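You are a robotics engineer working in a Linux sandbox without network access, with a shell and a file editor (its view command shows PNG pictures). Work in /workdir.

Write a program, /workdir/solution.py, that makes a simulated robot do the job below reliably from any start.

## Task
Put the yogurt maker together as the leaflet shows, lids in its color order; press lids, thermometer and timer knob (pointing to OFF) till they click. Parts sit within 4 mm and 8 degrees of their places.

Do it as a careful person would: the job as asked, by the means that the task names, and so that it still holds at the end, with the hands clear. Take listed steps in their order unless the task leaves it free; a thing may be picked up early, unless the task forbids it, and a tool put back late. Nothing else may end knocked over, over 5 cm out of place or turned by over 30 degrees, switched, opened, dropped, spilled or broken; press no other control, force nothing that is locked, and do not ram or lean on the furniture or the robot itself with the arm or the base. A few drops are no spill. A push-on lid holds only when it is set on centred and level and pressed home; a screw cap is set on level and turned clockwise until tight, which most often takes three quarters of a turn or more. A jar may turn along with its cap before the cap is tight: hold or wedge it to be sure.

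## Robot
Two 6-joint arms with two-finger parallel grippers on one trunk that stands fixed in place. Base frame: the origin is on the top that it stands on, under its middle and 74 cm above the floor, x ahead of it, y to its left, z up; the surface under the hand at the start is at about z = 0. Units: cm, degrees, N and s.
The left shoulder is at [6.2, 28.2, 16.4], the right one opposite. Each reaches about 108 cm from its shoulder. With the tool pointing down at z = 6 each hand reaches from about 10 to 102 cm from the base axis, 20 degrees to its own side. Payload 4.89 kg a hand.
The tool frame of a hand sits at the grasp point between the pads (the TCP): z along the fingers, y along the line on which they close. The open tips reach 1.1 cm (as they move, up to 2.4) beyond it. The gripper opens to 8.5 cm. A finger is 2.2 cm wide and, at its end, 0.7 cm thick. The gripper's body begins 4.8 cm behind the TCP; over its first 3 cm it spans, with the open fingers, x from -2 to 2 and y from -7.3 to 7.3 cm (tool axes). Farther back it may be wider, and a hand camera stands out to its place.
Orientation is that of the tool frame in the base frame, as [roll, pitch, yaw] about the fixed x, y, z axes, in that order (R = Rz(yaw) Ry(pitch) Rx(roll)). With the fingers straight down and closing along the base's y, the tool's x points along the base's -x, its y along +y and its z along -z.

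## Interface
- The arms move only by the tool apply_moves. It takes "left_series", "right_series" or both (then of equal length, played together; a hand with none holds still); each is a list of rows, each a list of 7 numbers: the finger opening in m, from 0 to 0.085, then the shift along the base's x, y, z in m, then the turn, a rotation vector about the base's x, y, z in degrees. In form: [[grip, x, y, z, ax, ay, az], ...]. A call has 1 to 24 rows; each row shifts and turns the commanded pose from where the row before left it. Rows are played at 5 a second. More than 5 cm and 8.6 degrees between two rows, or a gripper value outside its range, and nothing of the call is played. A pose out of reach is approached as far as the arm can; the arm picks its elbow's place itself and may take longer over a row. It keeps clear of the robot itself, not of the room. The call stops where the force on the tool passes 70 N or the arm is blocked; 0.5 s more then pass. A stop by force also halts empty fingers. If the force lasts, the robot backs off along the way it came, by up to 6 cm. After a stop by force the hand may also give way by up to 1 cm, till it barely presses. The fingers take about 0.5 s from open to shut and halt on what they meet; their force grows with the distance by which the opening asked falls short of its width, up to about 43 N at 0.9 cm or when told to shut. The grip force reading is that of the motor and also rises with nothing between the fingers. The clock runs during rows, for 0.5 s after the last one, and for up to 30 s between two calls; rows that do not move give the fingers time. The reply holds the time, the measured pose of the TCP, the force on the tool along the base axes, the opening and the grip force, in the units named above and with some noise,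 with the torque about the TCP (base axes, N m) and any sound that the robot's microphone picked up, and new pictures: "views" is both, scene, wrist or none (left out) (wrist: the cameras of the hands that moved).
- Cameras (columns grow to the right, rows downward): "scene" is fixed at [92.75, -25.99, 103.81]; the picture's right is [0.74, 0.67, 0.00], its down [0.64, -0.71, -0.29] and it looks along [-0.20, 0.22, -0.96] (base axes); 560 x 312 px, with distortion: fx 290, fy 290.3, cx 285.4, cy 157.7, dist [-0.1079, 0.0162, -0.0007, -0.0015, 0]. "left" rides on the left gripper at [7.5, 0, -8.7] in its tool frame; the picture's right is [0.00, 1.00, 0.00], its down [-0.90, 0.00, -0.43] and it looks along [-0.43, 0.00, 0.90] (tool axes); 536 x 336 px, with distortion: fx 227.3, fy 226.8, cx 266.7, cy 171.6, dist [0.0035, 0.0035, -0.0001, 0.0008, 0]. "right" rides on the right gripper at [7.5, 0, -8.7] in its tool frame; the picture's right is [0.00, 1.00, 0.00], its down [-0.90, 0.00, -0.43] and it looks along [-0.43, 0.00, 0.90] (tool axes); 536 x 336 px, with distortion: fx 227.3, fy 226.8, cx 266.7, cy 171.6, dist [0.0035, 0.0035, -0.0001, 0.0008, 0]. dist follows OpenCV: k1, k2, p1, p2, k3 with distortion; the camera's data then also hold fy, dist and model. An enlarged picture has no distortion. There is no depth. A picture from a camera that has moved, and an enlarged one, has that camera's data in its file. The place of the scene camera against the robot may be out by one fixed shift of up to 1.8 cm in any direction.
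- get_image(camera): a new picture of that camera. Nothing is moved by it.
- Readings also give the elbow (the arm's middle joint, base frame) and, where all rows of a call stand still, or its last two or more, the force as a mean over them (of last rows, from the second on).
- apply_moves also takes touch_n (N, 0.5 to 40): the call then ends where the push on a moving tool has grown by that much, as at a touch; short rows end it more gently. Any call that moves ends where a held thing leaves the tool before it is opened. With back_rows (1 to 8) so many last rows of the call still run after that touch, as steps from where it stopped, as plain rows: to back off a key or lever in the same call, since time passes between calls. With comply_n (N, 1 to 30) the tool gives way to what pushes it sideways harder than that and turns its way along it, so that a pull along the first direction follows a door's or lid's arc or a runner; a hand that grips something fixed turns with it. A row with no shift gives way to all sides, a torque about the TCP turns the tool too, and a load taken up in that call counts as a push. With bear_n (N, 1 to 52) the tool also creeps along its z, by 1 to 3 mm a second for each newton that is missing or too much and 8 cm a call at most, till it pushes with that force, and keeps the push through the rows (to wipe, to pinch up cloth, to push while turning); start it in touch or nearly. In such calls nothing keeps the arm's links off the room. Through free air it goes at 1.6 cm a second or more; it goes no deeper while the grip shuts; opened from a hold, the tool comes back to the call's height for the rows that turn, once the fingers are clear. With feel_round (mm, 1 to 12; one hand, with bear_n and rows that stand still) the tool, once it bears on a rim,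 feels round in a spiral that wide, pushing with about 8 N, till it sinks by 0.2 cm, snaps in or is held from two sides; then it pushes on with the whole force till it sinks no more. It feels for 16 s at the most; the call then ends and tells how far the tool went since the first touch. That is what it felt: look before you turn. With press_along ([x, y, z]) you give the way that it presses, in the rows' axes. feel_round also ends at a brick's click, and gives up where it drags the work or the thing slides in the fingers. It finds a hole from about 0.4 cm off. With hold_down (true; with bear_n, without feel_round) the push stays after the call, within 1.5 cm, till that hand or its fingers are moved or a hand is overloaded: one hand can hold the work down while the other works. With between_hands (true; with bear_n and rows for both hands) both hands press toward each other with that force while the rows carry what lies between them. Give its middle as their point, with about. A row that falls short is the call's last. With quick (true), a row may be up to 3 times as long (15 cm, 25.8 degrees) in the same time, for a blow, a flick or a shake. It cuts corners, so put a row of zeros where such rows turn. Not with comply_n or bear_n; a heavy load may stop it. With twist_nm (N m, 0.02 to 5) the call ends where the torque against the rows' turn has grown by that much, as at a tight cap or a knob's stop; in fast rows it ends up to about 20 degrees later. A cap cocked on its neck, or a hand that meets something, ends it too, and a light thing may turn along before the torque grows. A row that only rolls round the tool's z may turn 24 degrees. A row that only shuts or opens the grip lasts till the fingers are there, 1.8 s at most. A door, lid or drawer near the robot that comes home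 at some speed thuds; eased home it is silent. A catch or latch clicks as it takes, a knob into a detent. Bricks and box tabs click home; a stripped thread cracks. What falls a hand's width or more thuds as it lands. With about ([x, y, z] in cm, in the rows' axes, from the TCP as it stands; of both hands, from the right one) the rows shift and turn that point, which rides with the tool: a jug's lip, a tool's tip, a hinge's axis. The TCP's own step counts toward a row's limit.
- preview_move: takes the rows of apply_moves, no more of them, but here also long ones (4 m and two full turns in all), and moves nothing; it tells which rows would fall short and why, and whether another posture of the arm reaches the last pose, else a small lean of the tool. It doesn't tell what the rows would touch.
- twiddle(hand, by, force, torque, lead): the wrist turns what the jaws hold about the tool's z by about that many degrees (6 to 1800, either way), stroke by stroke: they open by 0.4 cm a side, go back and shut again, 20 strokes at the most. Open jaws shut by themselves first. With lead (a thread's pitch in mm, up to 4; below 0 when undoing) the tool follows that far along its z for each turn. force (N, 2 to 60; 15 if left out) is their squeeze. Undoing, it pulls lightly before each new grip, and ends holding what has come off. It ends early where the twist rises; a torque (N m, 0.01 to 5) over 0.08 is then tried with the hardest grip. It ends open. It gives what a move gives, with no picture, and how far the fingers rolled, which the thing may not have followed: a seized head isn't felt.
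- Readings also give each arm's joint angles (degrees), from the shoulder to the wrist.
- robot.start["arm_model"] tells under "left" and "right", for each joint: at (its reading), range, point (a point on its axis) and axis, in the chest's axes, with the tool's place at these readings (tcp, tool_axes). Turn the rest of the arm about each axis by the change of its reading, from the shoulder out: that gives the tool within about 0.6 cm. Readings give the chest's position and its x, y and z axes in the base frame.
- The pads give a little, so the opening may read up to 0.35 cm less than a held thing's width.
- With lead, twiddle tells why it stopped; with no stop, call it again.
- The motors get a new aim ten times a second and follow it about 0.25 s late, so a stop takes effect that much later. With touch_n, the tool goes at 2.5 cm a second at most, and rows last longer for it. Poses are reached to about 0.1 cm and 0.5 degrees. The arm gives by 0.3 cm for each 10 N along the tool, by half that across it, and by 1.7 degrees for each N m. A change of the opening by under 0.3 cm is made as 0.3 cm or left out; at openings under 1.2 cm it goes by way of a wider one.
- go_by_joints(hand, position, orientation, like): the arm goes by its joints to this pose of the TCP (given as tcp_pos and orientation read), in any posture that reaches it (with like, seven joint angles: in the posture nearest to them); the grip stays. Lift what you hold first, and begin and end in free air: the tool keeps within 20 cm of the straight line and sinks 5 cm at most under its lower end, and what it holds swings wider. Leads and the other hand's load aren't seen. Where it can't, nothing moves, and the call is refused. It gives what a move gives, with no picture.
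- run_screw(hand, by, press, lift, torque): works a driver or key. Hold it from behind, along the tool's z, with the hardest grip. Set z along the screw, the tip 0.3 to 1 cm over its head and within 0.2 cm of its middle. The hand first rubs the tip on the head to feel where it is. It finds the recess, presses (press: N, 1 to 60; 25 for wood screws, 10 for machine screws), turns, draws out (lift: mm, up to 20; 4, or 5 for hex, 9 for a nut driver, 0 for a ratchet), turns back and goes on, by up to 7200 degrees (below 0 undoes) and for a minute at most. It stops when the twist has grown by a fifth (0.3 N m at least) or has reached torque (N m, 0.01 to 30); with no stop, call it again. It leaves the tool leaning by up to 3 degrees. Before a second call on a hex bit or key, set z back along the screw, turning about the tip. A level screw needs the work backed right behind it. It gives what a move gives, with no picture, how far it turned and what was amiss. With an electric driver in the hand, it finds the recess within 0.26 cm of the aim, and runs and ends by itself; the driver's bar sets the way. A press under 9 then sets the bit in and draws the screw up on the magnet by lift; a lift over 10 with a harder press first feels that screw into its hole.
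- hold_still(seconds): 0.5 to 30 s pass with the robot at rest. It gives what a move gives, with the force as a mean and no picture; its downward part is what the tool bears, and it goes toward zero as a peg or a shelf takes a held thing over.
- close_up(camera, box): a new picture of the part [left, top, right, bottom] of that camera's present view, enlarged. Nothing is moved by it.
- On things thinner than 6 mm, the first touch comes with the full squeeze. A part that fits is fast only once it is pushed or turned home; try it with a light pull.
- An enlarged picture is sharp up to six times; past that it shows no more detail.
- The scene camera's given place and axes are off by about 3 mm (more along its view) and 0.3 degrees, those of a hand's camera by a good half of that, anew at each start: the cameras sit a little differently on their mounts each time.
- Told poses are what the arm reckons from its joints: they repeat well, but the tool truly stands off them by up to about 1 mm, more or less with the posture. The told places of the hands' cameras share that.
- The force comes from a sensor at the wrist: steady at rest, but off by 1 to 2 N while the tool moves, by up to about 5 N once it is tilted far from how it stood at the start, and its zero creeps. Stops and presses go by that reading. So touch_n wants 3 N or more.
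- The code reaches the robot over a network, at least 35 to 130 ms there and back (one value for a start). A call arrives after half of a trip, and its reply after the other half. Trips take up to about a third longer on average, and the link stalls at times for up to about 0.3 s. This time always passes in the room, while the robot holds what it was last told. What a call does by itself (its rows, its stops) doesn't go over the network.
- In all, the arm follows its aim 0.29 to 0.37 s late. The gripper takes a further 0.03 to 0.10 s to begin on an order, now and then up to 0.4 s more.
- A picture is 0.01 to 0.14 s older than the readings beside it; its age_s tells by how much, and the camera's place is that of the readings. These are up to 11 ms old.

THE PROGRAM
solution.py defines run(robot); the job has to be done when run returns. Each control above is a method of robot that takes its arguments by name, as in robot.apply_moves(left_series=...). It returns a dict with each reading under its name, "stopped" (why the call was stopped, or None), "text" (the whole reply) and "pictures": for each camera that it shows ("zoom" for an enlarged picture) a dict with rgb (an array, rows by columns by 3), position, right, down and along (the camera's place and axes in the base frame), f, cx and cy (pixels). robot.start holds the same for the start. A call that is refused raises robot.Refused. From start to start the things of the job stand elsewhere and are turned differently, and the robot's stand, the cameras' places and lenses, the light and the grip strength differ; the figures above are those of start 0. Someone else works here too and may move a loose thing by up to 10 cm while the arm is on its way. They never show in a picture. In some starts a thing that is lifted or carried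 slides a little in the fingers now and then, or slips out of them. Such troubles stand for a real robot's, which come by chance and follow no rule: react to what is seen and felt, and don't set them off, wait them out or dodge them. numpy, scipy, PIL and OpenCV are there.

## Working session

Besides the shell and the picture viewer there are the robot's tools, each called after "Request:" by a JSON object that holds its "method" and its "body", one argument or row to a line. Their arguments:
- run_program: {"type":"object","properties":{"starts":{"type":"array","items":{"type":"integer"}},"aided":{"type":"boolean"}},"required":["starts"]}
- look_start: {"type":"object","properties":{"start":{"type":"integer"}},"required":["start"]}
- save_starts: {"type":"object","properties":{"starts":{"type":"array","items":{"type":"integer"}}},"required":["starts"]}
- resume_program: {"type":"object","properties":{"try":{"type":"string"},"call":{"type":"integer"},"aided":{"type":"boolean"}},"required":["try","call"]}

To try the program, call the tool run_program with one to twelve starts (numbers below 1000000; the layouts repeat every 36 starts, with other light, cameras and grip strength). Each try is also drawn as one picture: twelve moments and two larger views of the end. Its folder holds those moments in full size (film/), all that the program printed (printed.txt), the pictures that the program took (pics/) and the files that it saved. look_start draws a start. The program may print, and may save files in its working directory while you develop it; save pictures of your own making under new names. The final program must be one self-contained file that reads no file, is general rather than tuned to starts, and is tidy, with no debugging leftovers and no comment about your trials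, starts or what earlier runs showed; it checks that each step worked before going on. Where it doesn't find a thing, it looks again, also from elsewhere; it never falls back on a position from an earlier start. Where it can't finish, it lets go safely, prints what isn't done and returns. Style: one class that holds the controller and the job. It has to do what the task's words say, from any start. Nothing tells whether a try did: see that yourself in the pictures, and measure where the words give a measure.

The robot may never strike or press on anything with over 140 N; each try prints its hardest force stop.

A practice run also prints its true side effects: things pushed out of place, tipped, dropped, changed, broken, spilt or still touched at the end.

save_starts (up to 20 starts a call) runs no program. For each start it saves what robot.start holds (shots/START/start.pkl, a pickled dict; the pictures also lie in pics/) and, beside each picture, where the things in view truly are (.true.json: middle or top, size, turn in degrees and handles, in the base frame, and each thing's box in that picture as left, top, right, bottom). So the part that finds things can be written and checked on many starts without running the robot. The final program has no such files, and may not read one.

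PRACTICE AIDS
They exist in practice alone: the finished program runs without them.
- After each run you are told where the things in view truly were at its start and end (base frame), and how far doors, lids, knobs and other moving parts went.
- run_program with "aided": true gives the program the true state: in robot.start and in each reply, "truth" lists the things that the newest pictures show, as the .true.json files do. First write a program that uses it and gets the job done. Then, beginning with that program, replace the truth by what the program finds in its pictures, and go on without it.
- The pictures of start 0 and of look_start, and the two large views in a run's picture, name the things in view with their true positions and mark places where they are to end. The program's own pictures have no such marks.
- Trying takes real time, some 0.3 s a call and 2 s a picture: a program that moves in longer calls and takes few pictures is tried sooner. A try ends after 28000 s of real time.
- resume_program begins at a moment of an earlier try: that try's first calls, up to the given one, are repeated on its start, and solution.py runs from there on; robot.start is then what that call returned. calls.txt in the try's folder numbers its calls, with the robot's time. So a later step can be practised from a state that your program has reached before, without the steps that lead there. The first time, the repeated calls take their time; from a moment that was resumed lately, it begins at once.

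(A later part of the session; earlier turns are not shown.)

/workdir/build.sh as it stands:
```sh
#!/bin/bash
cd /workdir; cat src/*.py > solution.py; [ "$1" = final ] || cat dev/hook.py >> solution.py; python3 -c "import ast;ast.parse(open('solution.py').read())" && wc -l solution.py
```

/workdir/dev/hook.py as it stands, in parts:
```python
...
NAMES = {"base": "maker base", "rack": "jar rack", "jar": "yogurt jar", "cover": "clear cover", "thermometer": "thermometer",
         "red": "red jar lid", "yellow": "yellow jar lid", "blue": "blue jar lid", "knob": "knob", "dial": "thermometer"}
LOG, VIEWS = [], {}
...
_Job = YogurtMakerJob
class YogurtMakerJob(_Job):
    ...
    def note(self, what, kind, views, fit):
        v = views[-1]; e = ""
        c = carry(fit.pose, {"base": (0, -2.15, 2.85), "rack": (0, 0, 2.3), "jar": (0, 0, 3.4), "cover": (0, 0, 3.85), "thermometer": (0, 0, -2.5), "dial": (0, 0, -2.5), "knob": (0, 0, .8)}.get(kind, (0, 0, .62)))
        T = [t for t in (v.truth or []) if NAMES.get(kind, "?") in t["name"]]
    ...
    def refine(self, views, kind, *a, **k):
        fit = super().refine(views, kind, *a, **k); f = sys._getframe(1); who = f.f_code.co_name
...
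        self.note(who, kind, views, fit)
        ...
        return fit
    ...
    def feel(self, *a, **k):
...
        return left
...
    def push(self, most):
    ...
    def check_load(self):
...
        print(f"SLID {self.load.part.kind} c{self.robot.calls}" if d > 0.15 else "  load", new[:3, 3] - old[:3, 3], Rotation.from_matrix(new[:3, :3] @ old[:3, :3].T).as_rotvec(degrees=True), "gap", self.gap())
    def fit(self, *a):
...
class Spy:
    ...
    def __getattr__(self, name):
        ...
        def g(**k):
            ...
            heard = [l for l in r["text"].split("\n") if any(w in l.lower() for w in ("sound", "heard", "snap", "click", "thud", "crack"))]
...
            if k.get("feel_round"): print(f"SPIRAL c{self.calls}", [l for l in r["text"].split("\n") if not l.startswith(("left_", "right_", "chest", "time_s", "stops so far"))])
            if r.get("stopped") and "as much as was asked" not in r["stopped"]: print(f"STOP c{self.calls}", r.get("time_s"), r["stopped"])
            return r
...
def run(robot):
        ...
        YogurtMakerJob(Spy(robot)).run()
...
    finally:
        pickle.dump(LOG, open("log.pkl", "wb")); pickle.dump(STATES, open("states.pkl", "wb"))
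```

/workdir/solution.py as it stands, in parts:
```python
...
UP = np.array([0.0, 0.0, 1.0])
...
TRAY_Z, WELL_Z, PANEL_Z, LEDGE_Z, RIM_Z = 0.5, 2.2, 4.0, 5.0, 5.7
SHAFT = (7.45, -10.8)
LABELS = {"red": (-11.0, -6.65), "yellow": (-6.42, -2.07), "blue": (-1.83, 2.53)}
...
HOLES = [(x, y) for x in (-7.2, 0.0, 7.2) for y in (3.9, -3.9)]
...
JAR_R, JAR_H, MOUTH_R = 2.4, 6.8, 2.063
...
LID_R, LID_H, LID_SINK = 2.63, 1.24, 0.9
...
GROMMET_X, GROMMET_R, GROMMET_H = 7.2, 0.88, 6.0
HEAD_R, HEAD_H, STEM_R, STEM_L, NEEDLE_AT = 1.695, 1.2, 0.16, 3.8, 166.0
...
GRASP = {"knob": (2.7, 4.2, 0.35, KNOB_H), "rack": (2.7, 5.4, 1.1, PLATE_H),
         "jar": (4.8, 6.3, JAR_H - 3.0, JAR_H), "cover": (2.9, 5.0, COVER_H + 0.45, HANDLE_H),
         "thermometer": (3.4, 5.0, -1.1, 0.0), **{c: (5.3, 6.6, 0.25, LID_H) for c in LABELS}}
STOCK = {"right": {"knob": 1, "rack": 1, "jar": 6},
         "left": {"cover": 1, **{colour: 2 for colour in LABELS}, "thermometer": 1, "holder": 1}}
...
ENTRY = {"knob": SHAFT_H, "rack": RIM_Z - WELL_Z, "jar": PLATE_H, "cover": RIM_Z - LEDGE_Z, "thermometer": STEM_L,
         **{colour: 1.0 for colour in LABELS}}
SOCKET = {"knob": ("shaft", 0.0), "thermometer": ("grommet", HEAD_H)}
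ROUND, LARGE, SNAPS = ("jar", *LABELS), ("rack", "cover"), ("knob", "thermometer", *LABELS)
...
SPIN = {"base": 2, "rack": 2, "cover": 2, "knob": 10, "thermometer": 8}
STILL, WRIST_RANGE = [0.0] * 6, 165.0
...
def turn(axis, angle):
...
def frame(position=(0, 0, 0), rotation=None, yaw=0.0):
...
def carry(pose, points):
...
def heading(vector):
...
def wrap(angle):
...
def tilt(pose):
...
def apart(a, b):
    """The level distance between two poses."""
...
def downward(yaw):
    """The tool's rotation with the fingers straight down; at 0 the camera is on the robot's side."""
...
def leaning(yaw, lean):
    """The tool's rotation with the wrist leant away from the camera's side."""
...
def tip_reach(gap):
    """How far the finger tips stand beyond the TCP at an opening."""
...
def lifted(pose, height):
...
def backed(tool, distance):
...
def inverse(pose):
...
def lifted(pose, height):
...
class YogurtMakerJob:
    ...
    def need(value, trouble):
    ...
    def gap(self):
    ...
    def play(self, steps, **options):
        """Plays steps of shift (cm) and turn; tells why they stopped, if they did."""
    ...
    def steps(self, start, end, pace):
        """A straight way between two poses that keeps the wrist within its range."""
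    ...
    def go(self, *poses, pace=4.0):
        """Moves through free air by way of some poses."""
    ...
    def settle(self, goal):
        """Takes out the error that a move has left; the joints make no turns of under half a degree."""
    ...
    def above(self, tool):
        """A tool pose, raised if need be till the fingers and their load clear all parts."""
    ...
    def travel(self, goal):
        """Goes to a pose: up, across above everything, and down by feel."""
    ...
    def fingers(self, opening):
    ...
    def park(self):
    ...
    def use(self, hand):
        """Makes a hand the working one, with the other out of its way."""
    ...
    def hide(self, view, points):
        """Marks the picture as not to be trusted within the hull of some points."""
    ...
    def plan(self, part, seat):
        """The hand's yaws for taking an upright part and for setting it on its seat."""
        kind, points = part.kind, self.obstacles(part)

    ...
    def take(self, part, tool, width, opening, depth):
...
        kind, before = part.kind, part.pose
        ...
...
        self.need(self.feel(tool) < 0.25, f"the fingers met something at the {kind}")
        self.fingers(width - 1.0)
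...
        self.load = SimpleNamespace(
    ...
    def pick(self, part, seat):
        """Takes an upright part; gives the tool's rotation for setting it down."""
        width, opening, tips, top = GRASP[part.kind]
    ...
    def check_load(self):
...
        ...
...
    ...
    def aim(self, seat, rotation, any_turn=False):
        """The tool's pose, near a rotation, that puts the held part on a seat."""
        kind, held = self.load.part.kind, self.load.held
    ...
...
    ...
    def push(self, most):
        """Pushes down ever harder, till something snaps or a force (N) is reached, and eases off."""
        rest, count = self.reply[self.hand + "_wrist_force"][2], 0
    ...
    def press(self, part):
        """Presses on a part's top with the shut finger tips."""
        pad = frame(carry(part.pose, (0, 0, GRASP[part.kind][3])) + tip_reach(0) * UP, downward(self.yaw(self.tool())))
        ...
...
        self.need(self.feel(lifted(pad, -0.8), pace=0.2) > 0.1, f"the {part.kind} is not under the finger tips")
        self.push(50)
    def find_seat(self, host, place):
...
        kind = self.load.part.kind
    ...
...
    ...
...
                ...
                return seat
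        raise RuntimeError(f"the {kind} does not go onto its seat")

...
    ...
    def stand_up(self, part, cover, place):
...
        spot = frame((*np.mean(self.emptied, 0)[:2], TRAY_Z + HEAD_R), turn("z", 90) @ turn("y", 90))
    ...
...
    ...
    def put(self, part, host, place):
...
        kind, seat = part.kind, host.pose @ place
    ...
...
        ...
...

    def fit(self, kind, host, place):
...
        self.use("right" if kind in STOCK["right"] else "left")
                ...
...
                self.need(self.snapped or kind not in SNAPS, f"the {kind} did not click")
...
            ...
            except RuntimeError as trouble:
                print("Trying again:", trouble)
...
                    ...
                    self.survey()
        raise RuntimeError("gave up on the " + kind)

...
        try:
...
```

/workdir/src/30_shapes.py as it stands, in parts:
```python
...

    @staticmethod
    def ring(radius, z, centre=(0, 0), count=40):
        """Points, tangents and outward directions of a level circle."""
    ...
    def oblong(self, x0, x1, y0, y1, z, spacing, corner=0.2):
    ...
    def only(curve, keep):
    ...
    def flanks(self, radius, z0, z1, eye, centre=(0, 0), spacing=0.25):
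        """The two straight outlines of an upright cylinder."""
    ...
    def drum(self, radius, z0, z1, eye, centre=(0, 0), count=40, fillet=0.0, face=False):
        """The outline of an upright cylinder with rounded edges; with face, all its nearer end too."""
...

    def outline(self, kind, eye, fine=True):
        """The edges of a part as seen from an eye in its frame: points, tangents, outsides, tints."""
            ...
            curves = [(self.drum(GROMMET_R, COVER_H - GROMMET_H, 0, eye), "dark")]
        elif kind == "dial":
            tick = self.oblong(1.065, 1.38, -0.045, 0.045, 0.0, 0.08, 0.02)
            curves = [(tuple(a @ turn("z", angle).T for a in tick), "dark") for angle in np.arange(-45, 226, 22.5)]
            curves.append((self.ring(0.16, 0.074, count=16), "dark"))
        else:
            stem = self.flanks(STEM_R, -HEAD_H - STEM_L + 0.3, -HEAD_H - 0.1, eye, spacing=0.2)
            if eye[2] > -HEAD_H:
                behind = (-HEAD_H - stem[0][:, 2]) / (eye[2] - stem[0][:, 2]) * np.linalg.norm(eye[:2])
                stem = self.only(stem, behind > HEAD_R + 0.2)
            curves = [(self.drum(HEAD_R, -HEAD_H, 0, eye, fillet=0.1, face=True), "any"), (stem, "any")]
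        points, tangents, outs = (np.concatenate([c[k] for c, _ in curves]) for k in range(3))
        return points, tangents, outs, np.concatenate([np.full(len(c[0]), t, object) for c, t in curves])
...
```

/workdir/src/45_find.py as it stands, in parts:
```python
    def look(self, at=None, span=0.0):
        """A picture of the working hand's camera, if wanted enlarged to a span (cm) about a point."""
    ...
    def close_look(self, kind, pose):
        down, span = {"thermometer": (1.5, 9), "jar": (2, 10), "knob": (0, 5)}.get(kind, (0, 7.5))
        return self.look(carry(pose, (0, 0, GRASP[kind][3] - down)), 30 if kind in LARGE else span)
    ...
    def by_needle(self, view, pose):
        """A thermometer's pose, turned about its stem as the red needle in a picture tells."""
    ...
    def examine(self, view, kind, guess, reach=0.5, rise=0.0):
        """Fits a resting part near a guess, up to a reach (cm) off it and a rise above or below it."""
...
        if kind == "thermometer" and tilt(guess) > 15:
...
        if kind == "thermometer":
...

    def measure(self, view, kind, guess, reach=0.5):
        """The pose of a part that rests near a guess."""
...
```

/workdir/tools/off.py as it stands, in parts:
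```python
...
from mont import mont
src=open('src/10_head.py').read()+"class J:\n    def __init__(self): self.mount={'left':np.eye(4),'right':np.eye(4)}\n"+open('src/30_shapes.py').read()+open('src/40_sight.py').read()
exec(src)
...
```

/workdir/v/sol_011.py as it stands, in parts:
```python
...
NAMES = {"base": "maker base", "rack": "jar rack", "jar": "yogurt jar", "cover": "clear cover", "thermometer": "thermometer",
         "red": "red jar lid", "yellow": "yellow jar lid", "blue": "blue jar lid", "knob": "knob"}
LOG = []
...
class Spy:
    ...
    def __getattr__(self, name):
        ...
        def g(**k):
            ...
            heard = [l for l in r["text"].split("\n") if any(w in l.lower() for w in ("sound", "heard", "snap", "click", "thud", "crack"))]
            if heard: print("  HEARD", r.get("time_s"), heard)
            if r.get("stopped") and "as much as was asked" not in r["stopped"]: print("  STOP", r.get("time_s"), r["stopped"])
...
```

```bash
cd /workdir && wc -l src/*.py && python3 - <<'E'
p='src/30_shapes.py'; s=open(p).read()
a=s.index("    @staticmethod\n    def dial_shown"); b=s.index("    def outline(")
s=s[:a]+s[b:]
old=s[s.index("        else:\n            stem = self.flanks"):s.index("        points, tangents, outs = (np.concatenate([c[k]")]
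new='''        elif kind == "dial":
            tick = self.oblong(1.065, 1.38, -0.045, 0.045, 0.0, 0.08, 0.02)
            curves = [(tuple(a @ turn("z", angle).T for a in tick), "dark") for angle in np.arange(-45, 226, 22.5)]
            curves.append((self.ring(0.16, 0.074, count=16), "dark"))
        else:
            stem = self.flanks(STEM_R, -HEAD_H - STEM_L + 0.3, -HEAD_H - 0.1, eye, spacing=0.2)
            if eye[2] > -HEAD_H:
                behind = (-HEAD_H - stem[0][:, 2]) / (eye[2] - stem[0][:, 2]) * np.linalg.norm(eye[:2])
                stem = self.only(stem, behind > HEAD_R + 0.2)
            curves = [(self.drum(HEAD_R, -HEAD_H, 0, eye, fillet=0.1, face=True), "any"), (stem, "any")]
'''
s=s.replace(old,new); open(p,'w').write(s)
p='src/45_find.py'; s=open(p).read()
old=s[s.index("        freedom, axes = (reach, reach, rise"):s.index("    def measure(")]
new='''        freedom = (reach, reach, rise, 0, 0, SPIN.get(kind, 0))
        if kind == "thermometer" and tilt(guess) > 15:
            return self.refine([view], kind, guess, (reach, reach, 0.3, 0, 8, 8), turn("z", heading(guess[:3, 2])))
        if kind == "thermometer":
            guess = self.refine([view], kind, guess, (reach, reach, 0, 0, 0, 0)).pose
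            kind, guess = "dial", self.by_needle(view, guess)
        return self.refine([view], kind, guess, freedom)

'''
s=s.replace(old,new); open(p,'w').write(s)
E
cat > src/50_job.py <<'E'

    # ---------------------------------------------------------------- taking

    @staticmethod
    def grasp_pose(kind, pose, yaw):
        width, _, tips, _ = GRASP[kind]
        return frame(carry(pose, (0, 0, tips)) + tip_reach(width) * UP, downward(yaw))

    def plan(self, part, seat):
        """The hand's yaws for taking an upright part and for setting it on its seat."""
        kind, points = part.kind, self.obstacles(part)

        def taking(yaw):
            return self.merit(self.grasp_pose(kind, part.pose, yaw), GRASP[kind][1], points)

        def setting(yaw):
            return self.merit(self.grasp_pose(kind, seat, yaw), GRASP[kind][1] - 0.5, points)

        if kind in ROUND:
            yaws = np.arange(-150.0, 151, 5)
            return max(yaws, key=taking), max(yaws, key=setting)
        own, wanted = heading(part.pose[:3, 0]), heading(seat[:3, 0])
        across = {"rack": (0, 180), "knob": (75, 105, 255, 285), "cover": (180,)}.get(kind, np.arange(0, 360, 10))
        pairs = [(wrap(own + a), wrap(wanted + a + flip)) for a in across for flip in (0, 180 * (kind == "rack"))]
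        return max(pairs, key=lambda pair: taking(pair[0]) + setting(pair[1]))

    def take(self, part, tool, width, opening, depth):
        """Closes in on a part along the tool's axis from a depth away, grips it and lifts it a little."""
        kind, before = part.kind, part.pose
        self.grip[self.hand] = opening
        self.travel(backed(tool, depth))
        part.pose = self.measure(self.close_look(kind, before), kind, before)
        tool = frame(part.pose[:3, 3] - before[:3, 3]) @ tool
        self.settle(backed(tool, depth))
        self.need(self.feel(tool) < 0.25, f"the fingers met something at the {kind}")
        self.fingers(width - 1.0)
        self.need(abs(self.gap() - width) < min(0.4, 0.7 * width), f"the {kind} is not between the pads")
        fit = self.examine(self.close_look(kind, part.pose), kind, part.pose)
        if fit.seen > 0.15:
            part.pose = self.need(fit.pose if fit.match > 0.5 else None, f"the {kind} is held askew")
        self.load = SimpleNamespace(
            part=part, held=inverse(self.tool()) @ part.pose, width=self.gap(), opening=opening, taken=self.tool(),
            shape="dial" if kind == "thermometer" and tilt(part.pose) < 15 else kind)
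        self.go(lifted(self.tool(), 0.6), pace=0.5)

    def pick(self, part, seat):
        """Takes an upright part; gives the tool's rotation for setting it down."""
        width, opening, tips, top = GRASP[part.kind]
        yaw, final = self.plan(part, seat)
        self.take(part, self.grasp_pose(part.kind, part.pose, yaw), width, opening, top - tips + 1.0)
        return downward(final)

    def check_load(self):
        """Measures the held part in the fingers anew, as it may have slid."""
        load, tool = self.load, self.tool()
        kind, pose = load.part.kind, tool @ load.held
        view, spin = self.close_look(kind, pose), SPIN.get(kind, 0) * (load.shape != "thermometer")
        fit = self.refine([view], load.shape, pose, (0.3, 0.15, 0, 0, 0, spin), tool[:3, :3])
        if fit.match < 0.75 or apart(fit.pose, pose) > 0.1:
            for lean, margin in ((0, 0.05), (8, 0.12)):
                slid = self.refine([view], load.shape, pose, (0.6, 0.15, 1.0, 0, lean, spin), tool[:3, :3])
                fit = slid if slid.match > fit.match + margin else fit
        if fit.seen > 0.15:
            self.need(fit.match > 0.5, f"the {kind} has slid in the fingers")
            load.held = inverse(tool) @ fit.pose

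    # ---------------------------------------------------------------- setting down

    def aim(self, seat, rotation, any_turn=False):
        """The tool's pose, near a rotation, that puts the held part on a seat."""
        kind, held = self.load.part.kind, self.load.held
        wanted = seat[:3, :3].T @ rotation @ held[:3, :3]
        spin = heading((wanted[0, 0] + wanted[1, 1], wanted[1, 0] - wanted[0, 1]))
        if not any_turn and kind not in ROUND:
            spin = 180 * round(spin / 180) * (kind == "rack")
        return seat @ frame(yaw=spin) @ inverse(held)

    def let_go(self):
        load, self.load = self.load, None
        load.part.pose = self.tool() @ load.held
        self.fingers(load.opening - 0.5)

    def put_back(self):
        """Lowers the held part where it was taken till it bears, and lets it go."""
        part, taken = self.load.part, self.load.taken
        origin = part.pose
        self.go(self.above(self.tool()), self.above(taken))
        self.feel(lifted(taken, -0.5))
        self.let_go()
        part.pose = origin

    def push(self, most):
        """Pushes down ever harder, till something snaps or a force (N) is reached, and eases off."""
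        rest, count = self.reply[self.hand + "_wrist_force"][2], 0
        while count < 14 and not self.snapped and self.reply[self.hand + "_wrist_force"][2] - rest < most:
            count += 1
            if self.play([[0, 0, -0.1, 0, 0, 0]] * 2):
                break
        self.play([[0, 0, 0.05 * count, 0, 0, 0]] * 4)

    def press(self, part):
        """Presses on a part's top with the shut finger tips."""
        pad = frame(carry(part.pose, (0, 0, GRASP[part.kind][3])) + tip_reach(0) * UP, downward(self.yaw(self.tool())))
        self.go(lifted(self.tool(), max(0.0, pad[2, 3] + 1.2 - self.tool()[2, 3])))
        self.fingers(0)
        self.go(lifted(pad, 1.2))
        self.settle(lifted(pad, 1.2))
        self.need(self.feel(lifted(pad, -0.8), pace=0.2) > 0.1, f"the {part.kind} is not under the finger tips")
        self.push(50)

    def find_seat(self, host, place):
        """Measures the part that the held one goes onto, past the held one; gives the seat."""
        kind = self.load.part.kind
        view = self.close_look("jar", host.pose) if host.kind == "jar" else self.look()
        self.hide(view, carry(view.tool @ self.load.held, self.hull(kind)))
        host.pose = self.measure(view, host.kind, host.pose)
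        if kind not in SOCKET:
            return host.pose @ place
        socket, depth = SOCKET[kind]
        mouth = lifted(host.pose @ place, -depth)
        return lifted(self.measure(self.look(mouth[:3, 3], 7), socket, mouth, 0.3), depth)

    def sink(self, level):
        """Lowers the tool till it bears, a little past a level at most; tells how far it stands above that."""
        self.feel(lifted(self.tool(), level - 0.6 - self.tool()[2, 3]))
        return self.tool()[2, 3] - level

    def enter(self, host, place, rotation):
        """Carries the held part to its seat and lowers it there till it bears; gives the seat."""
        kind, leant = self.load.part.kind, rotation[2, 2] > -0.9
        entry, slack = ENTRY[kind], 0.25 if kind == "cover" else 0.5
        for _ in range(3):
            seat = host.pose @ place
            lookout = lifted(self.aim(seat, rotation, leant), entry + 4)
            if kind not in LARGE and not leant:
                lookout[:2, 3] -= 3.5 * downward(self.yaw(lookout))[:2, 0]
            self.travel(self.above(lookout))
            self.check_load()
            if kind not in LARGE:
                seat = self.find_seat(host, place)
            brink = lifted(self.aim(seat, rotation, leant), entry + 0.7)
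            self.go(self.above(brink))
            if self.feel(brink, 5.0, 0.45) > 0.3:
                continue
            self.check_load()
            goal = self.aim(seat, rotation, leant)
            self.settle(lifted(goal, entry + 0.7))
            left = self.sink(goal[2, 3])
            if slack < left < entry + 0.4 and not leant:
                self.play([STILL] * 3, bear_n=8, feel_round=3)
                self.go(lifted(self.tool(), 0.4))
                left = self.sink(goal[2, 3])
            if left < slack + leant:
                return seat
        raise RuntimeError(f"the {kind} does not go onto its seat")

    def lay_out(self, part, spot):
        """Takes a tipped thermometer by its head or its stem and lays it on a spot."""
        points, along = self.obstacles(part), heading(part.pose[:3, 2])
        lean = max(0.0, tilt(part.pose) - 130)
        ways = [(frame(carry(part.pose, (0, 0, -down)) - (tip_reach(width) - 0.6) * turned[:, 2], turned), width)
                for down, width in ((0.6, 2 * HEAD_R), (0.2, 2 * HEAD_R), (2.8, 2 * STEM_R), (3.6, 2 * STEM_R))
                for turned in (leaning(along, lean), leaning(along + 180, -lean)) if tilt(part.pose) < 110 or down > 2]
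        tool, width = max(ways, key=lambda way: self.merit(way[0], way[1] + 1.2, points) + way[1] / 20)
        self.take(part, tool, width, width + 1.2, 4.5)
        goal = self.aim(spot, downward(self.yaw(tool) + heading(spot[:3, 2]) - along), True)
        self.travel(lifted(goal, 2.0))
        self.check_load()
        goal = self.aim(spot, goal[:3, :3], True)
        self.go(lifted(goal, 2.0))
        self.sink(goal[2, 3])
        self.let_go()
        part.pose = spot
        self.go(backed(self.tool(), 4))
        self.sight(part, heading(spot[:3, 2]))

    def stand_up(self, part, cover, place):
        """Takes a lying thermometer with a leaning hand and stands it in the grommet."""
        spot = frame((*np.mean(self.emptied, 0)[:2], TRAY_Z + HEAD_R), turn("z", 90) @ turn("y", 90))
        if apart(part.pose, spot) > 3 or abs(wrap(heading(part.pose[:3, 2]) - 90)) > 30 or tilt(part.pose) > 100:
            self.lay_out(part, spot)
        turned = leaning(heading(part.pose[:3, 2]), 45)
        middle = carry(part.pose, (0, 0, -HEAD_H / 2)) + 0.15 * UP
        self.take(part, frame(middle - (tip_reach(2 * HEAD_R) - 1.1) * turned[:, 2], turned), 2 * HEAD_R, 5.0, 4.0)
        points, seat = self.obstacles(part), lifted(cover.pose @ place, 1.0)
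        rotation = max((leaning(yaw, -45) for yaw in np.arange(-150, 151, 30)),
                       key=lambda r: self.merit(self.aim(seat, r, True), 5.0, points) + r[1, 0])
        seat = self.enter(cover, lifted(place, 1.4), rotation)
        self.let_go()
        part.pose = lifted(seat, -1.1)
        self.go(backed(self.tool(), 4))
        self.sight(part, self.yaw(self.tool()))

    # ---------------------------------------------------------------- the job

    @staticmethod
    def sits(part, seat, slack):
        """Whether a part is on a seat, up to a slack (cm) above it."""
        period = 1e-6 if part.kind in ROUND else 180 if part.kind == "rack" else 360
        spin = (heading(part.pose[:3, 0]) - heading(seat[:3, 0]) + period / 2) % period - period / 2
        return (apart(part.pose, seat) < 0.35 and abs(part.pose[2, 3] - seat[2, 3]) < slack
                and tilt(part.pose) < 5 and abs(spin) < 6)

    def put(self, part, host, place):
        """Takes a loose part and sets it on its seat."""
        kind, seat = part.kind, host.pose @ place
        if kind in LABELS and part.pose[2, 3] < 1:
            self.emptied.append(part.pose[:3, 3])
        if tilt(part.pose) > 15:
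            self.stand_up(part, host, place)
        rotation = self.pick(part, seat)
        self.snapped = False
        if kind == "thermometer" and apart(part.pose, seat) < 0.5:
            seat = frame((*part.pose[:2, 3], seat[2, 3]), seat[:3, :3])
            goal = self.aim(seat, rotation)
            self.go(lifted(goal, self.tool()[2, 3] - goal[2, 3]))
            self.settle(lifted(goal, self.tool()[2, 3] - goal[2, 3]))
            self.sink(goal[2, 3])
        else:
            self.go(lifted(self.tool(), 2), pace=1.0)
            seat = self.enter(host, place, rotation)
        if kind in SNAPS:
            self.push(12)
        self.let_go()
        part.pose = seat

    def choose(self, kind):
        """The loose part of a kind that lies nearest to the base."""
        if not any(part.kind == kind for part in self.loose):
            self.survey()
        return self.need(min((part for part in self.loose if part.kind == kind), default=None,
                             key=lambda part: apart(part.pose, self.base.pose)), f"no {kind} is in sight")

    def fit(self, kind, host, place):
        """Fits a part of a kind to a place on its host, presses it home if it snaps, and looks at the result."""
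        self.use("right" if kind in STOCK["right"] else "left")
        self.snapped = False
        for attempt in range(7):
            part = None
            try:
                part = self.choose(kind)
                self.grip[self.hand] = GRASP[kind][1]
                yaws = (0, 0) if tilt(part.pose) > 15 else self.plan(part, host.pose @ place)
                if kind in LARGE or attempt > 1:
                    self.check_base(yaws[1])
                self.loose = [other for other in self.loose if other is not part]
                self.sight(part, yaws[0])
                self.loose.append(part)
                if not self.sits(part, host.pose @ place, 0.5):
                    self.put(part, host, place)
                if kind in SNAPS and not self.snapped:
                    self.press(part)
                self.go(lifted(self.tool(), 8))
                part.pose = self.measure(self.close_look(kind, part.pose), kind, part.pose)
                self.need(self.sits(part, host.pose @ place, 0.5), f"the {kind} is not on its seat")
                self.need(self.snapped or kind not in SNAPS, f"the {kind} did not click")
                self.loose = [other for other in self.loose if other is not part]
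                self.fitted.append(part)
                return part
            except RuntimeError as trouble:
                print("Trying again:", trouble)
                self.withdraw()
                if not any(other is part for other in self.loose):
                    self.survey()
        raise RuntimeError("gave up on the " + kind)

    def withdraw(self):
        """Sets down what is held, opens the fingers and rises."""
        try:
            if self.load:
                self.put_back()
        except RuntimeError:
            if self.load:
                self.sink(tip_reach(0) + TRAY_Z + 1.0)
                self.let_go()
        self.fingers(max(self.grip[self.hand], self.gap() + 1.0))
        self.play(self.steps(self.tool(), backed(self.tool(), 4), 1.5))

    def run(self):
        self.find_base()
        base = self.base
        self.fit("knob", base, frame((*SHAFT, PANEL_Z), yaw=180))
        rack = self.fit("rack", base, frame((0, 0, WELL_Z)))
        rack.pose = rack.pose @ frame(yaw=180 * (rack.pose[:3, 0] @ base.pose[:3, 0] < 0))
        jars = [self.fit("jar", rack, frame((*hole, 0))) for hole in HOLES]
        for jar, colour in zip(jars, ["red", "red", "yellow", "yellow", "blue", "blue"]):
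            self.fit(colour, jar, frame((0, 0, JAR_H - LID_SINK)))
        cover = self.fit("cover", base, frame((0, 0, LEDGE_Z)))
        self.fit("thermometer", cover, frame((GROMMET_X, 0, GROMMET_H + HEAD_H)))
        self.park()


def run(robot):
    YogurtMakerJob(robot).run()
E
python3 - <<'E'
p='dev/hook.py'; s=open(p).read()
s=s.replace('"knob": "knob"}','"knob": "knob", "dial": "thermometer"}')
s=s.replace('"thermometer": (0, 0, -2.5),','"thermometer": (0, 0, -2.5), "dial": (0, 0, -2.5),')
s=s.replace('LOG, VIEWS = [], {}','''LOG, VIEWS = [], {}
_print, _out = print, open("log.txt", "w")
def print(*a):
    _print(*a, file=_out, flush=True)
    if not str(a[0]).startswith(("  ", "TAKE", "DONE")): _print(*a)''')
s=s.replace('''        if who in ("measure", "<listcomp>"): who = f.f_back.f_code.co_name''','''        while who in ("measure", "examine", "<listcomp>", "<genexpr>"): f = f.f_back; who = f.f_code.co_name''')
s=s.replace('''left = super().feel(*a, **k); print(f"  c{self.robot.calls} feel in {sys._getframe(1).f_code.co_name} left {left:.2f} F {self.reply[self.hand + '_wrist_force']}"); return left''',
'''left = super().feel(*a, **k); who = sys._getframe(1).f_code.co_name
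        if who != "sink" and (left > 0.15 or who == "press"): print(f"  c{self.robot.calls} feel in {who} left {left:.2f} F {self.reply[self.hand + '_wrist_force']}")
        return left
    def sink(self, level):
        left = super().sink(level); print(f"  c{self.robot.calls} sink left {left:.2f} F {self.reply[self.hand + '_wrist_force']} T {self.reply[self.hand + '_ft_torque']}"); return left''')
s=s.replace('''old = self.load.held; d = super().check_load(); new = self.load.held''','''old = self.load.held; super().check_load(); new = self.load.held; d = np.linalg.norm(new[:3, 3] - old[:3, 3])''')
s=s.replace('''print("  SLID" if d > 0.12 else "  load",''','''print(f"SLID {self.load.part.kind} c{self.robot.calls}" if d > 0.15 else "  load",''').replace('"gap", self.gap()); return d','"gap", self.gap())')
s=s.replace('''            if heard: print("  HEARD", r.get("time_s"), heard)''','''            if heard: print("  HEARD" if heard == ["heard: snap"] else f"HEARD c{self.calls}", r.get("time_s"), heard)
            if k.get("feel_round"): print(f"SPIRAL c{self.calls}", [l for l in r["text"].split("\\n") if not l.startswith(("left_", "right_", "chest", "time_s", "stops so far"))])''')
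s=s.replace('print(f"  STOP c{self.calls}"','print(f"STOP c{self.calls}"')
s=s.replace('''    finally:
''','''    except Exception:
        import traceback; print("CRASH", traceback.format_exc()[-700:])
    finally:
''')
open(p,'w').write(s)
E
./build.sh && python3 -m pyflakes solution.py 2>/dev/null | head
```

```text
  134 src/10_head.py
  117 src/20_move.py
  154 src/30_shapes.py
  225 src/40_sight.py
  170 src/45_find.py
  255 src/50_job.py
 1055 total
1167 solution.py
```

```bash
cd /workdir && python3 - <<'E'
p='src/50_job.py'; s=open(p).read()
s=s.replace('''    def enter(self, host, place, rotation):
        """Carries the held part to its seat and lowers it there till it bears; gives the seat."""''','''    def enter(self, host, place, rotation, short=0.0):
        """Carries the held part to its seat and lowers it till it bears, or is about so much short; gives the seat."""''')
s=s.replace('''            left = self.sink(goal[2, 3])
            if slack < left''','''            left = self.sink(goal[2, 3] + short)
            if slack < left''')
s=s.replace("if left < slack + leant:","if left < slack:")
s=s.replace('''self.enter(cover, lifted(place, 1.4), rotation)
        self.let_go()
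        part.pose = lifted(seat, -1.1)''','''self.enter(cover, place, rotation, short=1.4)
        self.let_go()
        part.pose = lifted(seat, 0.3)''')
s=s.replace('''        rack.pose = rack.pose @ frame(yaw=180 * (rack.pose[:3, 0] @ base.pose[:3, 0] < 0))
''','')
s=s.replace('''        for jar, colour in zip(jars,''','''        jars.sort(key=lambda jar: jar.pose[:3, 3] @ base.pose[:3, 0])
        for jar, colour in zip(jars,''')
open(p,'w').write(s)
E
./build.sh
```

```text
1167 solution.py
```

Request:
{"method": "run_program", "body": {
  "starts": [3,1,35,15],
  "aided": true
}}

```text
start 3: the program ran to its end; ended at 947 s after 618 calls; force stops 0; side effects: none; picture: runs/015_start3/film.png
truly, at the start (base frame, cm): yogurt maker base middle [49.6, -7.0, 2.9], turned 90.0 degrees; jar rack middle [39.6, -34.7, 2.8], turned 93.0 degrees; yogurt jar middle [60.3, -41.5, 3.9], turned 93.0 degrees; yogurt jar middle [52.5, -41.9, 3.9], turned 93.0 degrees; yogurt jar middle [60.0, -33.7, 3.9], turned 93.0 degrees; yogurt jar middle [52.1, -34.0, 3.9], turned 93.0 degrees; yogurt jar middle [59.6, -25.8, 3.9], turned 93.0 degrees; yogurt jar middle [51.7, -26.1, 3.9], turned 93.0 degrees; clear cover middle [39.0, 21.9, 4.4], turned 91.0 degrees; red jar lid middle [51.9, 21.0, 1.1], turned 91.0 degrees; red jar lid middle [59.6, 29.1, 1.1], turned 91.0 degrees; yellow jar lid middle [59.8, 13.1, 1.1], turned 91.0 degrees; yellow jar lid middle [51.8, 29.0, 1.1], turned 91.0 degrees; blue jar lid middle [59.7, 21.1, 1.1], turned 91.0 degrees; blue jar lid middle [52.0, 13.0, 1.1], turned 91.0 degrees; dial thermometer middle [56.9, 35.9, 3.4], turned 91.0 degrees
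truly, at the end (base frame, cm): yogurt maker base middle [49.6, -7.0, 2.9], turned 90.0 degrees; jar rack middle [47.5, -7.0, 4.5], turned 90.0 degrees; yogurt jar middle [51.3, 0.2, 5.6], turned 133.0 degrees; yogurt jar middle [43.6, 0.1, 5.6], turned 53.0 degrees; yogurt jar middle [51.5, -7.0, 5.6], turned 134.0 degrees; yogurt jar middle [43.7, -6.9, 5.6], turned 133.0 degrees; yogurt jar middle [51.4, -14.1, 5.6], turned 93.0 degrees; yogurt jar middle [43.7, -14.2, 5.6], turned -180.0 degrees; clear cover middle [58.5, 29.1, 4.9], turned 99.0 degrees; red jar lid middle [43.7, -14.2, 8.7], turned 91.0 degrees; red jar lid middle [51.4, -14.1, 8.7], turned 126.0 degrees; yellow jar lid middle [51.5, -7.0, 8.7], turned 126.0 degrees; yellow jar lid middle [43.7, -6.9, 8.7], turned 91.0 degrees; blue jar lid middle [51.3, 0.2, 8.7], turned 91.0 degrees; blue jar lid middle [43.6, 0.1, 8.7], turned 91.0 degrees; dial thermometer middle [57.7, 36.3, 7.2], turned 101.0 degrees
SLID jar c107 [-0.1   0.12  0.39] [0. 0. 0.] gap 4.64
SPIRAL c525 ["left joints allow a turn about the tool's z of: [190.0, -150.0]", 'the left tool went since the first touch: [-0.14, -0.13, -0.6]', 'stopped in row 3 (left hand): it sank and bears again, or is held from two sides; the commanded pose is now the measured one']
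STOP c525 804.6 stopped in row 3 (left hand): it sank and bears again, or is held from two sides; the commanded pose is now the measured one
Trying again: the cover is not where it was
Trying again: the thermometer is not where it was
Trying again: the thermometer is not where it was
Trying again: the thermometer is not where it was
Trying again: the thermometer is not where it was
Trying again: the thermometer is not where it was
Trying again: the thermometer is not where it was
CRASH Traceback (most recent call last):
  File "solution.py", line 1163, in run
    YogurtMakerJob(Spy(robot)).run()
    ~~~~~~~~~~~~~~~~~~~~~~~~~~~~~~^^
  File "solution.py", line 1085, in run
    self.fit("thermometer", cover, frame((GROMMET_X, 0, GROMMET_H + HEAD_H)))
    ~~~~~~~~^^^^^^^^^^^^^^^^^^^^^^^^^^^^^^^^^^^^^^^^^^^^^^^^^^^^^^^^^^^^^^^^^
  File "solution.py", line 1142, in fit
    part = super().fit(*a); print(f"DONE {part.kind} c{self.robot.calls} t={self.reply['time_s']} in base {carry(inverse(self.base.pose), part.pose[:3, 3])}")
  File "solution.py", line 1061, in fit
    raise RuntimeError("gave up on the " + kind)
RuntimeError: gave up on the thermometer

start 1: the program ran to its end; ended at 767 s after 519 calls; force stops 0; side effects: none; picture: runs/015_start1/film.png
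truly, at the start (base frame, cm): yogurt maker base middle [51.8, -10.5, 2.9], turned 89.0 degrees; jar rack middle [43.2, -37.6, 2.8], turned 89.0 degrees; yogurt jar middle [63.4, -45.7, 3.9], turned 89.0 degrees; yogurt jar middle [55.5, -45.6, 3.9], turned 89.0 degrees; yogurt jar middle [63.6, -37.8, 3.9], turned 89.0 degrees; yogurt jar middle [55.7, -37.7, 3.9], turned 89.0 degrees; yogurt jar middle [63.7, -29.9, 3.9], turned 89.0 degrees; yogurt jar middle [55.8, -29.8, 3.9], turned 89.0 degrees; clear cover middle [44.9, 18.6, 4.4], turned 90.0 degrees; red jar lid middle [57.8, 17.6, 1.1], turned 90.0 degrees; red jar lid middle [65.6, 25.6, 1.1], turned 90.0 degrees; yellow jar lid middle [66.3, 10.8, 1.1], turned -6.0 degrees; yellow jar lid middle [57.8, 25.6, 1.1], turned 90.0 degrees; blue jar lid middle [65.6, 17.6, 1.1], turned 90.0 degrees; blue jar lid middle [57.8, 9.6, 1.1], turned 90.0 degrees; dial thermometer middle [58.2, 31.8, 2.2], turned -139.0 degrees
truly, at the end (base frame, cm): yogurt maker base middle [51.8, -10.5, 2.9], turned 89.0 degrees; jar rack middle [49.8, -10.4, 4.5], turned 88.0 degrees; yogurt jar middle [53.9, -3.4, 5.6], turned 129.0 degrees; yogurt jar middle [46.2, -3.1, 5.6], turned 44.0 degrees; yogurt jar middle [53.6, -10.6, 5.6], turned 49.0 degrees; yogurt jar middle [45.8, -10.3, 5.6], turned 129.0 degrees; yogurt jar middle [53.5, -17.8, 5.6], turned 9.0 degrees; yogurt jar middle [45.8, -17.6, 5.6], turned 89.0 degrees; clear cover middle [49.5, -10.5, 8.9], turned 88.0 degrees; red jar lid middle [53.5, -17.8, 8.9], turned 90.0 degrees; red jar lid middle [45.8, -17.6, 8.7], turned 125.0 degrees; yellow jar lid middle [53.6, -10.6, 8.7], turned 34.0 degrees; yellow jar lid middle [45.8, -10.3, 8.7], turned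 70.0 degrees; blue jar lid middle [46.2, -3.1, 8.7], turned 90.0 degrees; blue jar lid middle [53.9, -3.4, 8.7], turned 90.0 degrees; dial thermometer middle [57.8, 31.7, 2.1], turned -172.0 degrees
Trying again: the thermometer is not where it was
Trying again: the fingers met something at the thermometer
Trying again: the base is not where it was
Trying again: the base is not where it was
Trying again: the base is not where it was
Trying again: the base is not where it was
Trying again: the base is not where it was
CRASH Traceback (most recent call last):
  File "solution.py", line 1163, in run
    YogurtMakerJob(Spy(robot)).run()
    ~~~~~~~~~~~~~~~~~~~~~~~~~~~~~~^^
  File "solution.py", line 1085, in run
    self.fit("thermometer", cover, frame((GROMMET_X, 0, GROMMET_H + HEAD_H)))
    ~~~~~~~~^^^^^^^^^^^^^^^^^^^^^^^^^^^^^^^^^^^^^^^^^^^^^^^^^^^^^^^^^^^^^^^^^
  File "solution.py", line 1142, in fit
    part = super().fit(*a); print(f"DONE {part.kind} c{self.robot.calls} t={self.reply['time_s']} in base {carry(inverse(self.base.pose), part.pose[:3, 3])}")
  File "solution.py", line 1061, in fit
    raise RuntimeError("gave up on the " + kind)
RuntimeError: gave up on the thermometer

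start 35: the program ran to its end; ended at 931 s after 620 calls; force stops 0; side effects: none; picture: runs/015_start35/film.png
truly, at the start (base frame, cm): yogurt maker base middle [62.1, -1.1, 2.9], turned -6.0 degrees; jar rack middle [54.9, -28.5, 2.8], turned 83.0 degrees; yogurt jar middle [74.2, -38.6, 3.9], turned 83.0 degrees; yogurt jar middle [66.4, -37.6, 3.9], turned 83.0 degrees; yogurt jar middle [75.1, -30.7, 3.9], turned 83.0 degrees; yogurt jar middle [67.3, -29.8, 3.9], turned 83.0 degrees; yogurt jar middle [76.0, -22.9, 3.9], turned 83.0 degrees; yogurt jar middle [68.2, -22.0, 3.9], turned 83.0 degrees; clear cover middle [54.6, 26.8, 4.4], turned 92.0 degrees; red jar lid middle [67.6, 26.2, 1.1], turned 92.0 degrees; red jar lid middle [75.1, 34.5, 1.1], turned 92.0 degrees; yellow jar lid middle [75.7, 18.5, 1.1], turned 92.0 degrees; yellow jar lid middle [67.3, 34.2, 1.1], turned 92.0 degrees; blue jar lid middle [75.4, 26.5, 1.1], turned 92.0 degrees; blue jar lid middle [67.9, 18.2, 1.1], turned 92.0 degrees; dial thermometer middle [75.9, 46.3, 3.0], turned 165.0 degrees
truly, at the end (base frame, cm): yogurt maker base middle [62.0, -2.0, 2.9], turned -10.0 degrees; jar rack middle [62.3, 0.2, 4.5], turned -10.0 degrees; yogurt jar middle [68.8, -5.0, 5.6], turned 25.0 degrees; yogurt jar middle [70.1, 2.8, 5.6], turned 125.0 degrees; yogurt jar middle [61.7, -3.7, 5.6], turned 40.0 degrees; yogurt jar middle [63.0, 4.0, 5.6], turned 39.0 degrees; yogurt jar middle [54.6, -2.5, 5.6], turned 85.0 degrees; yogurt jar middle [56.0, 5.4, 5.6], turned -11.0 degrees; clear cover middle [62.2, -0.1, 8.9], turned -10.0 degrees; red jar lid middle [54.6, -2.5, 8.7], turned 89.0 degrees; red jar lid middle [56.0, 5.4, 8.7], turned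 124.0 degrees; yellow jar lid middle [63.0, 4.0, 8.7], turned 118.0 degrees; yellow jar lid middle [61.7, -3.7, 8.7], turned 89.0 degrees; blue jar lid middle [70.1, 2.8, 8.7], turned 89.0 degrees; blue jar lid middle [68.8, -5.0, 8.7], turned 89.0 degrees; dial thermometer middle [71.1, 23.8, 2.1], turned 38.0 degrees
SLID knob c41 [-0.06 -0.16  0.22] [-0.    0.    0.31] gap 2.73
SLID jar c104 [ 0.   -0.16  0.  ] [-0. -0.  0.] gap 4.68
Trying again: the thermometer is held askew
Trying again: the cover is not where it was
Trying again: the base is not where it was
Trying again: the base is not where it was
Trying again: the base is not where it was
Trying again: the base is not where it was
Trying again: the base is not where it was
CRASH Traceback (most recent call last):
  File "solution.py", line 1163, in run
    YogurtMakerJob(Spy(robot)).run()
    ~~~~~~~~~~~~~~~~~~~~~~~~~~~~~~^^
  File "solution.py", line 1085, in run
    self.fit("thermometer", cover, frame((GROMMET_X, 0, GROMMET_H + HEAD_H)))
    ~~~~~~~~^^^^^^^^^^^^^^^^^^^^^^^^^^^^^^^^^^^^^^^^^^^^^^^^^^^^^^^^^^^^^^^^^
  File "solution.py", line 1142, in fit
    part = super().fit(*a); print(f"DONE {part.kind} c{self.robot.calls} t={self.reply['time_s']} in base {carry(inverse(self.base.pose), part.pose[:3, 3])}")
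  File "solution.py", line 1061, in fit
    raise RuntimeError("gave up on the " + kind)
RuntimeError: gave up on the thermometer

start 15: the program ran to its end; ended at 953 s after 647 calls; force stops 0; side effects: none; picture: runs/015_start15/film.png
truly, at the start (base frame, cm): yogurt maker base middle [48.0, 3.5, 2.9], turned -87.0 degrees; jar rack middle [39.7, -27.4, 2.8], turned 96.0 degrees; yogurt jar middle [60.8, -33.2, 3.9], turned 96.0 degrees; yogurt jar middle [52.9, -34.0, 3.9], turned 96.0 degrees; yogurt jar middle [58.9, -24.8, 3.9], turned -149.0 degrees; yogurt jar middle [52.2, -26.1, 3.9], turned 96.0 degrees; yogurt jar middle [59.3, -17.5, 3.9], turned 96.0 degrees; yogurt jar middle [51.4, -18.3, 3.9], turned 96.0 degrees; clear cover middle [39.3, 32.0, 4.4], turned 90.0 degrees; red jar lid middle [52.2, 31.0, 1.1], turned 90.0 degrees; red jar lid middle [60.0, 39.0, 1.1], turned 90.0 degrees; yellow jar lid middle [60.0, 23.0, 1.1], turned 90.0 degrees; yellow jar lid middle [51.5, 40.6, 1.1], turned -3.0 degrees; blue jar lid middle [60.0, 31.0, 1.1], turned 90.0 degrees; blue jar lid middle [52.2, 23.0, 1.1], turned 90.0 degrees; dial thermometer middle [57.3, 45.8, 3.4], turned 90.0 degrees
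truly, at the end (base frame, cm): yogurt maker base middle [48.0, 3.5, 2.9], turned -87.0 degrees; jar rack middle [50.3, 3.8, 4.5], turned 93.0 degrees; yogurt jar middle [46.7, -3.7, 5.6], turned 141.0 degrees; yogurt jar middle [54.4, -3.3, 5.6], turned 56.0 degrees; yogurt jar middle [54.3, 3.8, 5.6], turned -129.0 degrees; yogurt jar middle [46.6, 3.5, 5.6], turned 133.0 degrees; yogurt jar middle [52.3, 28.2, 3.0], turned 50.0 degrees; yogurt jar middle [54.1, 10.3, 6.2], turned 169.0 degrees; clear cover middle [55.7, 48.5, 5.0], turned 84.0 degrees; red jar lid middle [54.8, 26.2, 3.1], turned 53.0 degrees; red jar lid middle [54.1, 8.6, 8.8], turned 125.0 degrees; yellow jar lid middle [54.3, 3.8, 8.8], turned 134.0 degrees; yellow jar lid middle [46.6, 3.5, 8.7], turned -2.0 degrees; blue jar lid middle [46.7, -3.7, 8.7], turned 90.0 degrees; blue jar lid middle [54.4, -3.3, 8.7], turned 84.0 degrees; dial thermometer middle [56.5, 55.8, 6.9], turned 89.0 degrees
SLID knob c37 [-0.11 -0.1   0.21] [-0.   -0.    0.73] gap 2.73
SLID yellow c328 [-0.06 -0.01  0.15] [ 0. -0.  0.] gap 5.29
SPIRAL c539 ["left joints allow a turn about the tool's z of: [120.0, -220.0]", 'the left tool went since the first touch: [0.03, -0.02, -0.65]', 'stopped in row 3 (left hand): it sank and bears again, or is held from two sides; the commanded pose is now the measured one']
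STOP c539 812.7 stopped in row 3 (left hand): it sank and bears again, or is held from two sides; the commanded pose is now the measured one
SLID thermometer c543 [-0.07  0.01  0.26] [ -0.02 -10.33   0.03] gap 3.4
Trying again: the cover is not where it was
Trying again: the thermometer is not where it was
Trying again: the thermometer is not where it was
Trying again: the thermometer is not where it was
Trying again: the thermometer is not where it was
Trying again: the thermometer is not where it was
Trying again: the thermometer is not where it was
CRASH Traceback (most recent call last):
  File "solution.py", line 1163, in run
    YogurtMakerJob(Spy(robot)).run()
    ~~~~~~~~~~~~~~~~~~~~~~~~~~~~~~^^
  File "solution.py", line 1085, in run
    self.fit("thermometer", cover, frame((GROMMET_X, 0, GROMMET_H + HEAD_H)))
    ~~~~~~~~^^^^^^^^^^^^^^^^^^^^^^^^^^^^^^^^^^^^^^^^^^^^^^^^^^^^^^^^^^^^^^^^^
  File "solution.py", line 1142, in fit
    part = super().fit(*a); print(f"DONE {part.kind} c{self.robot.calls} t={self.reply['time_s']} in base {carry(inverse(self.base.pose), part.pose[:3, 3])}")
  File "solution.py", line 1061, in fit
    raise RuntimeError("gave up on the " + kind)
RuntimeError: gave up on the thermometer
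```

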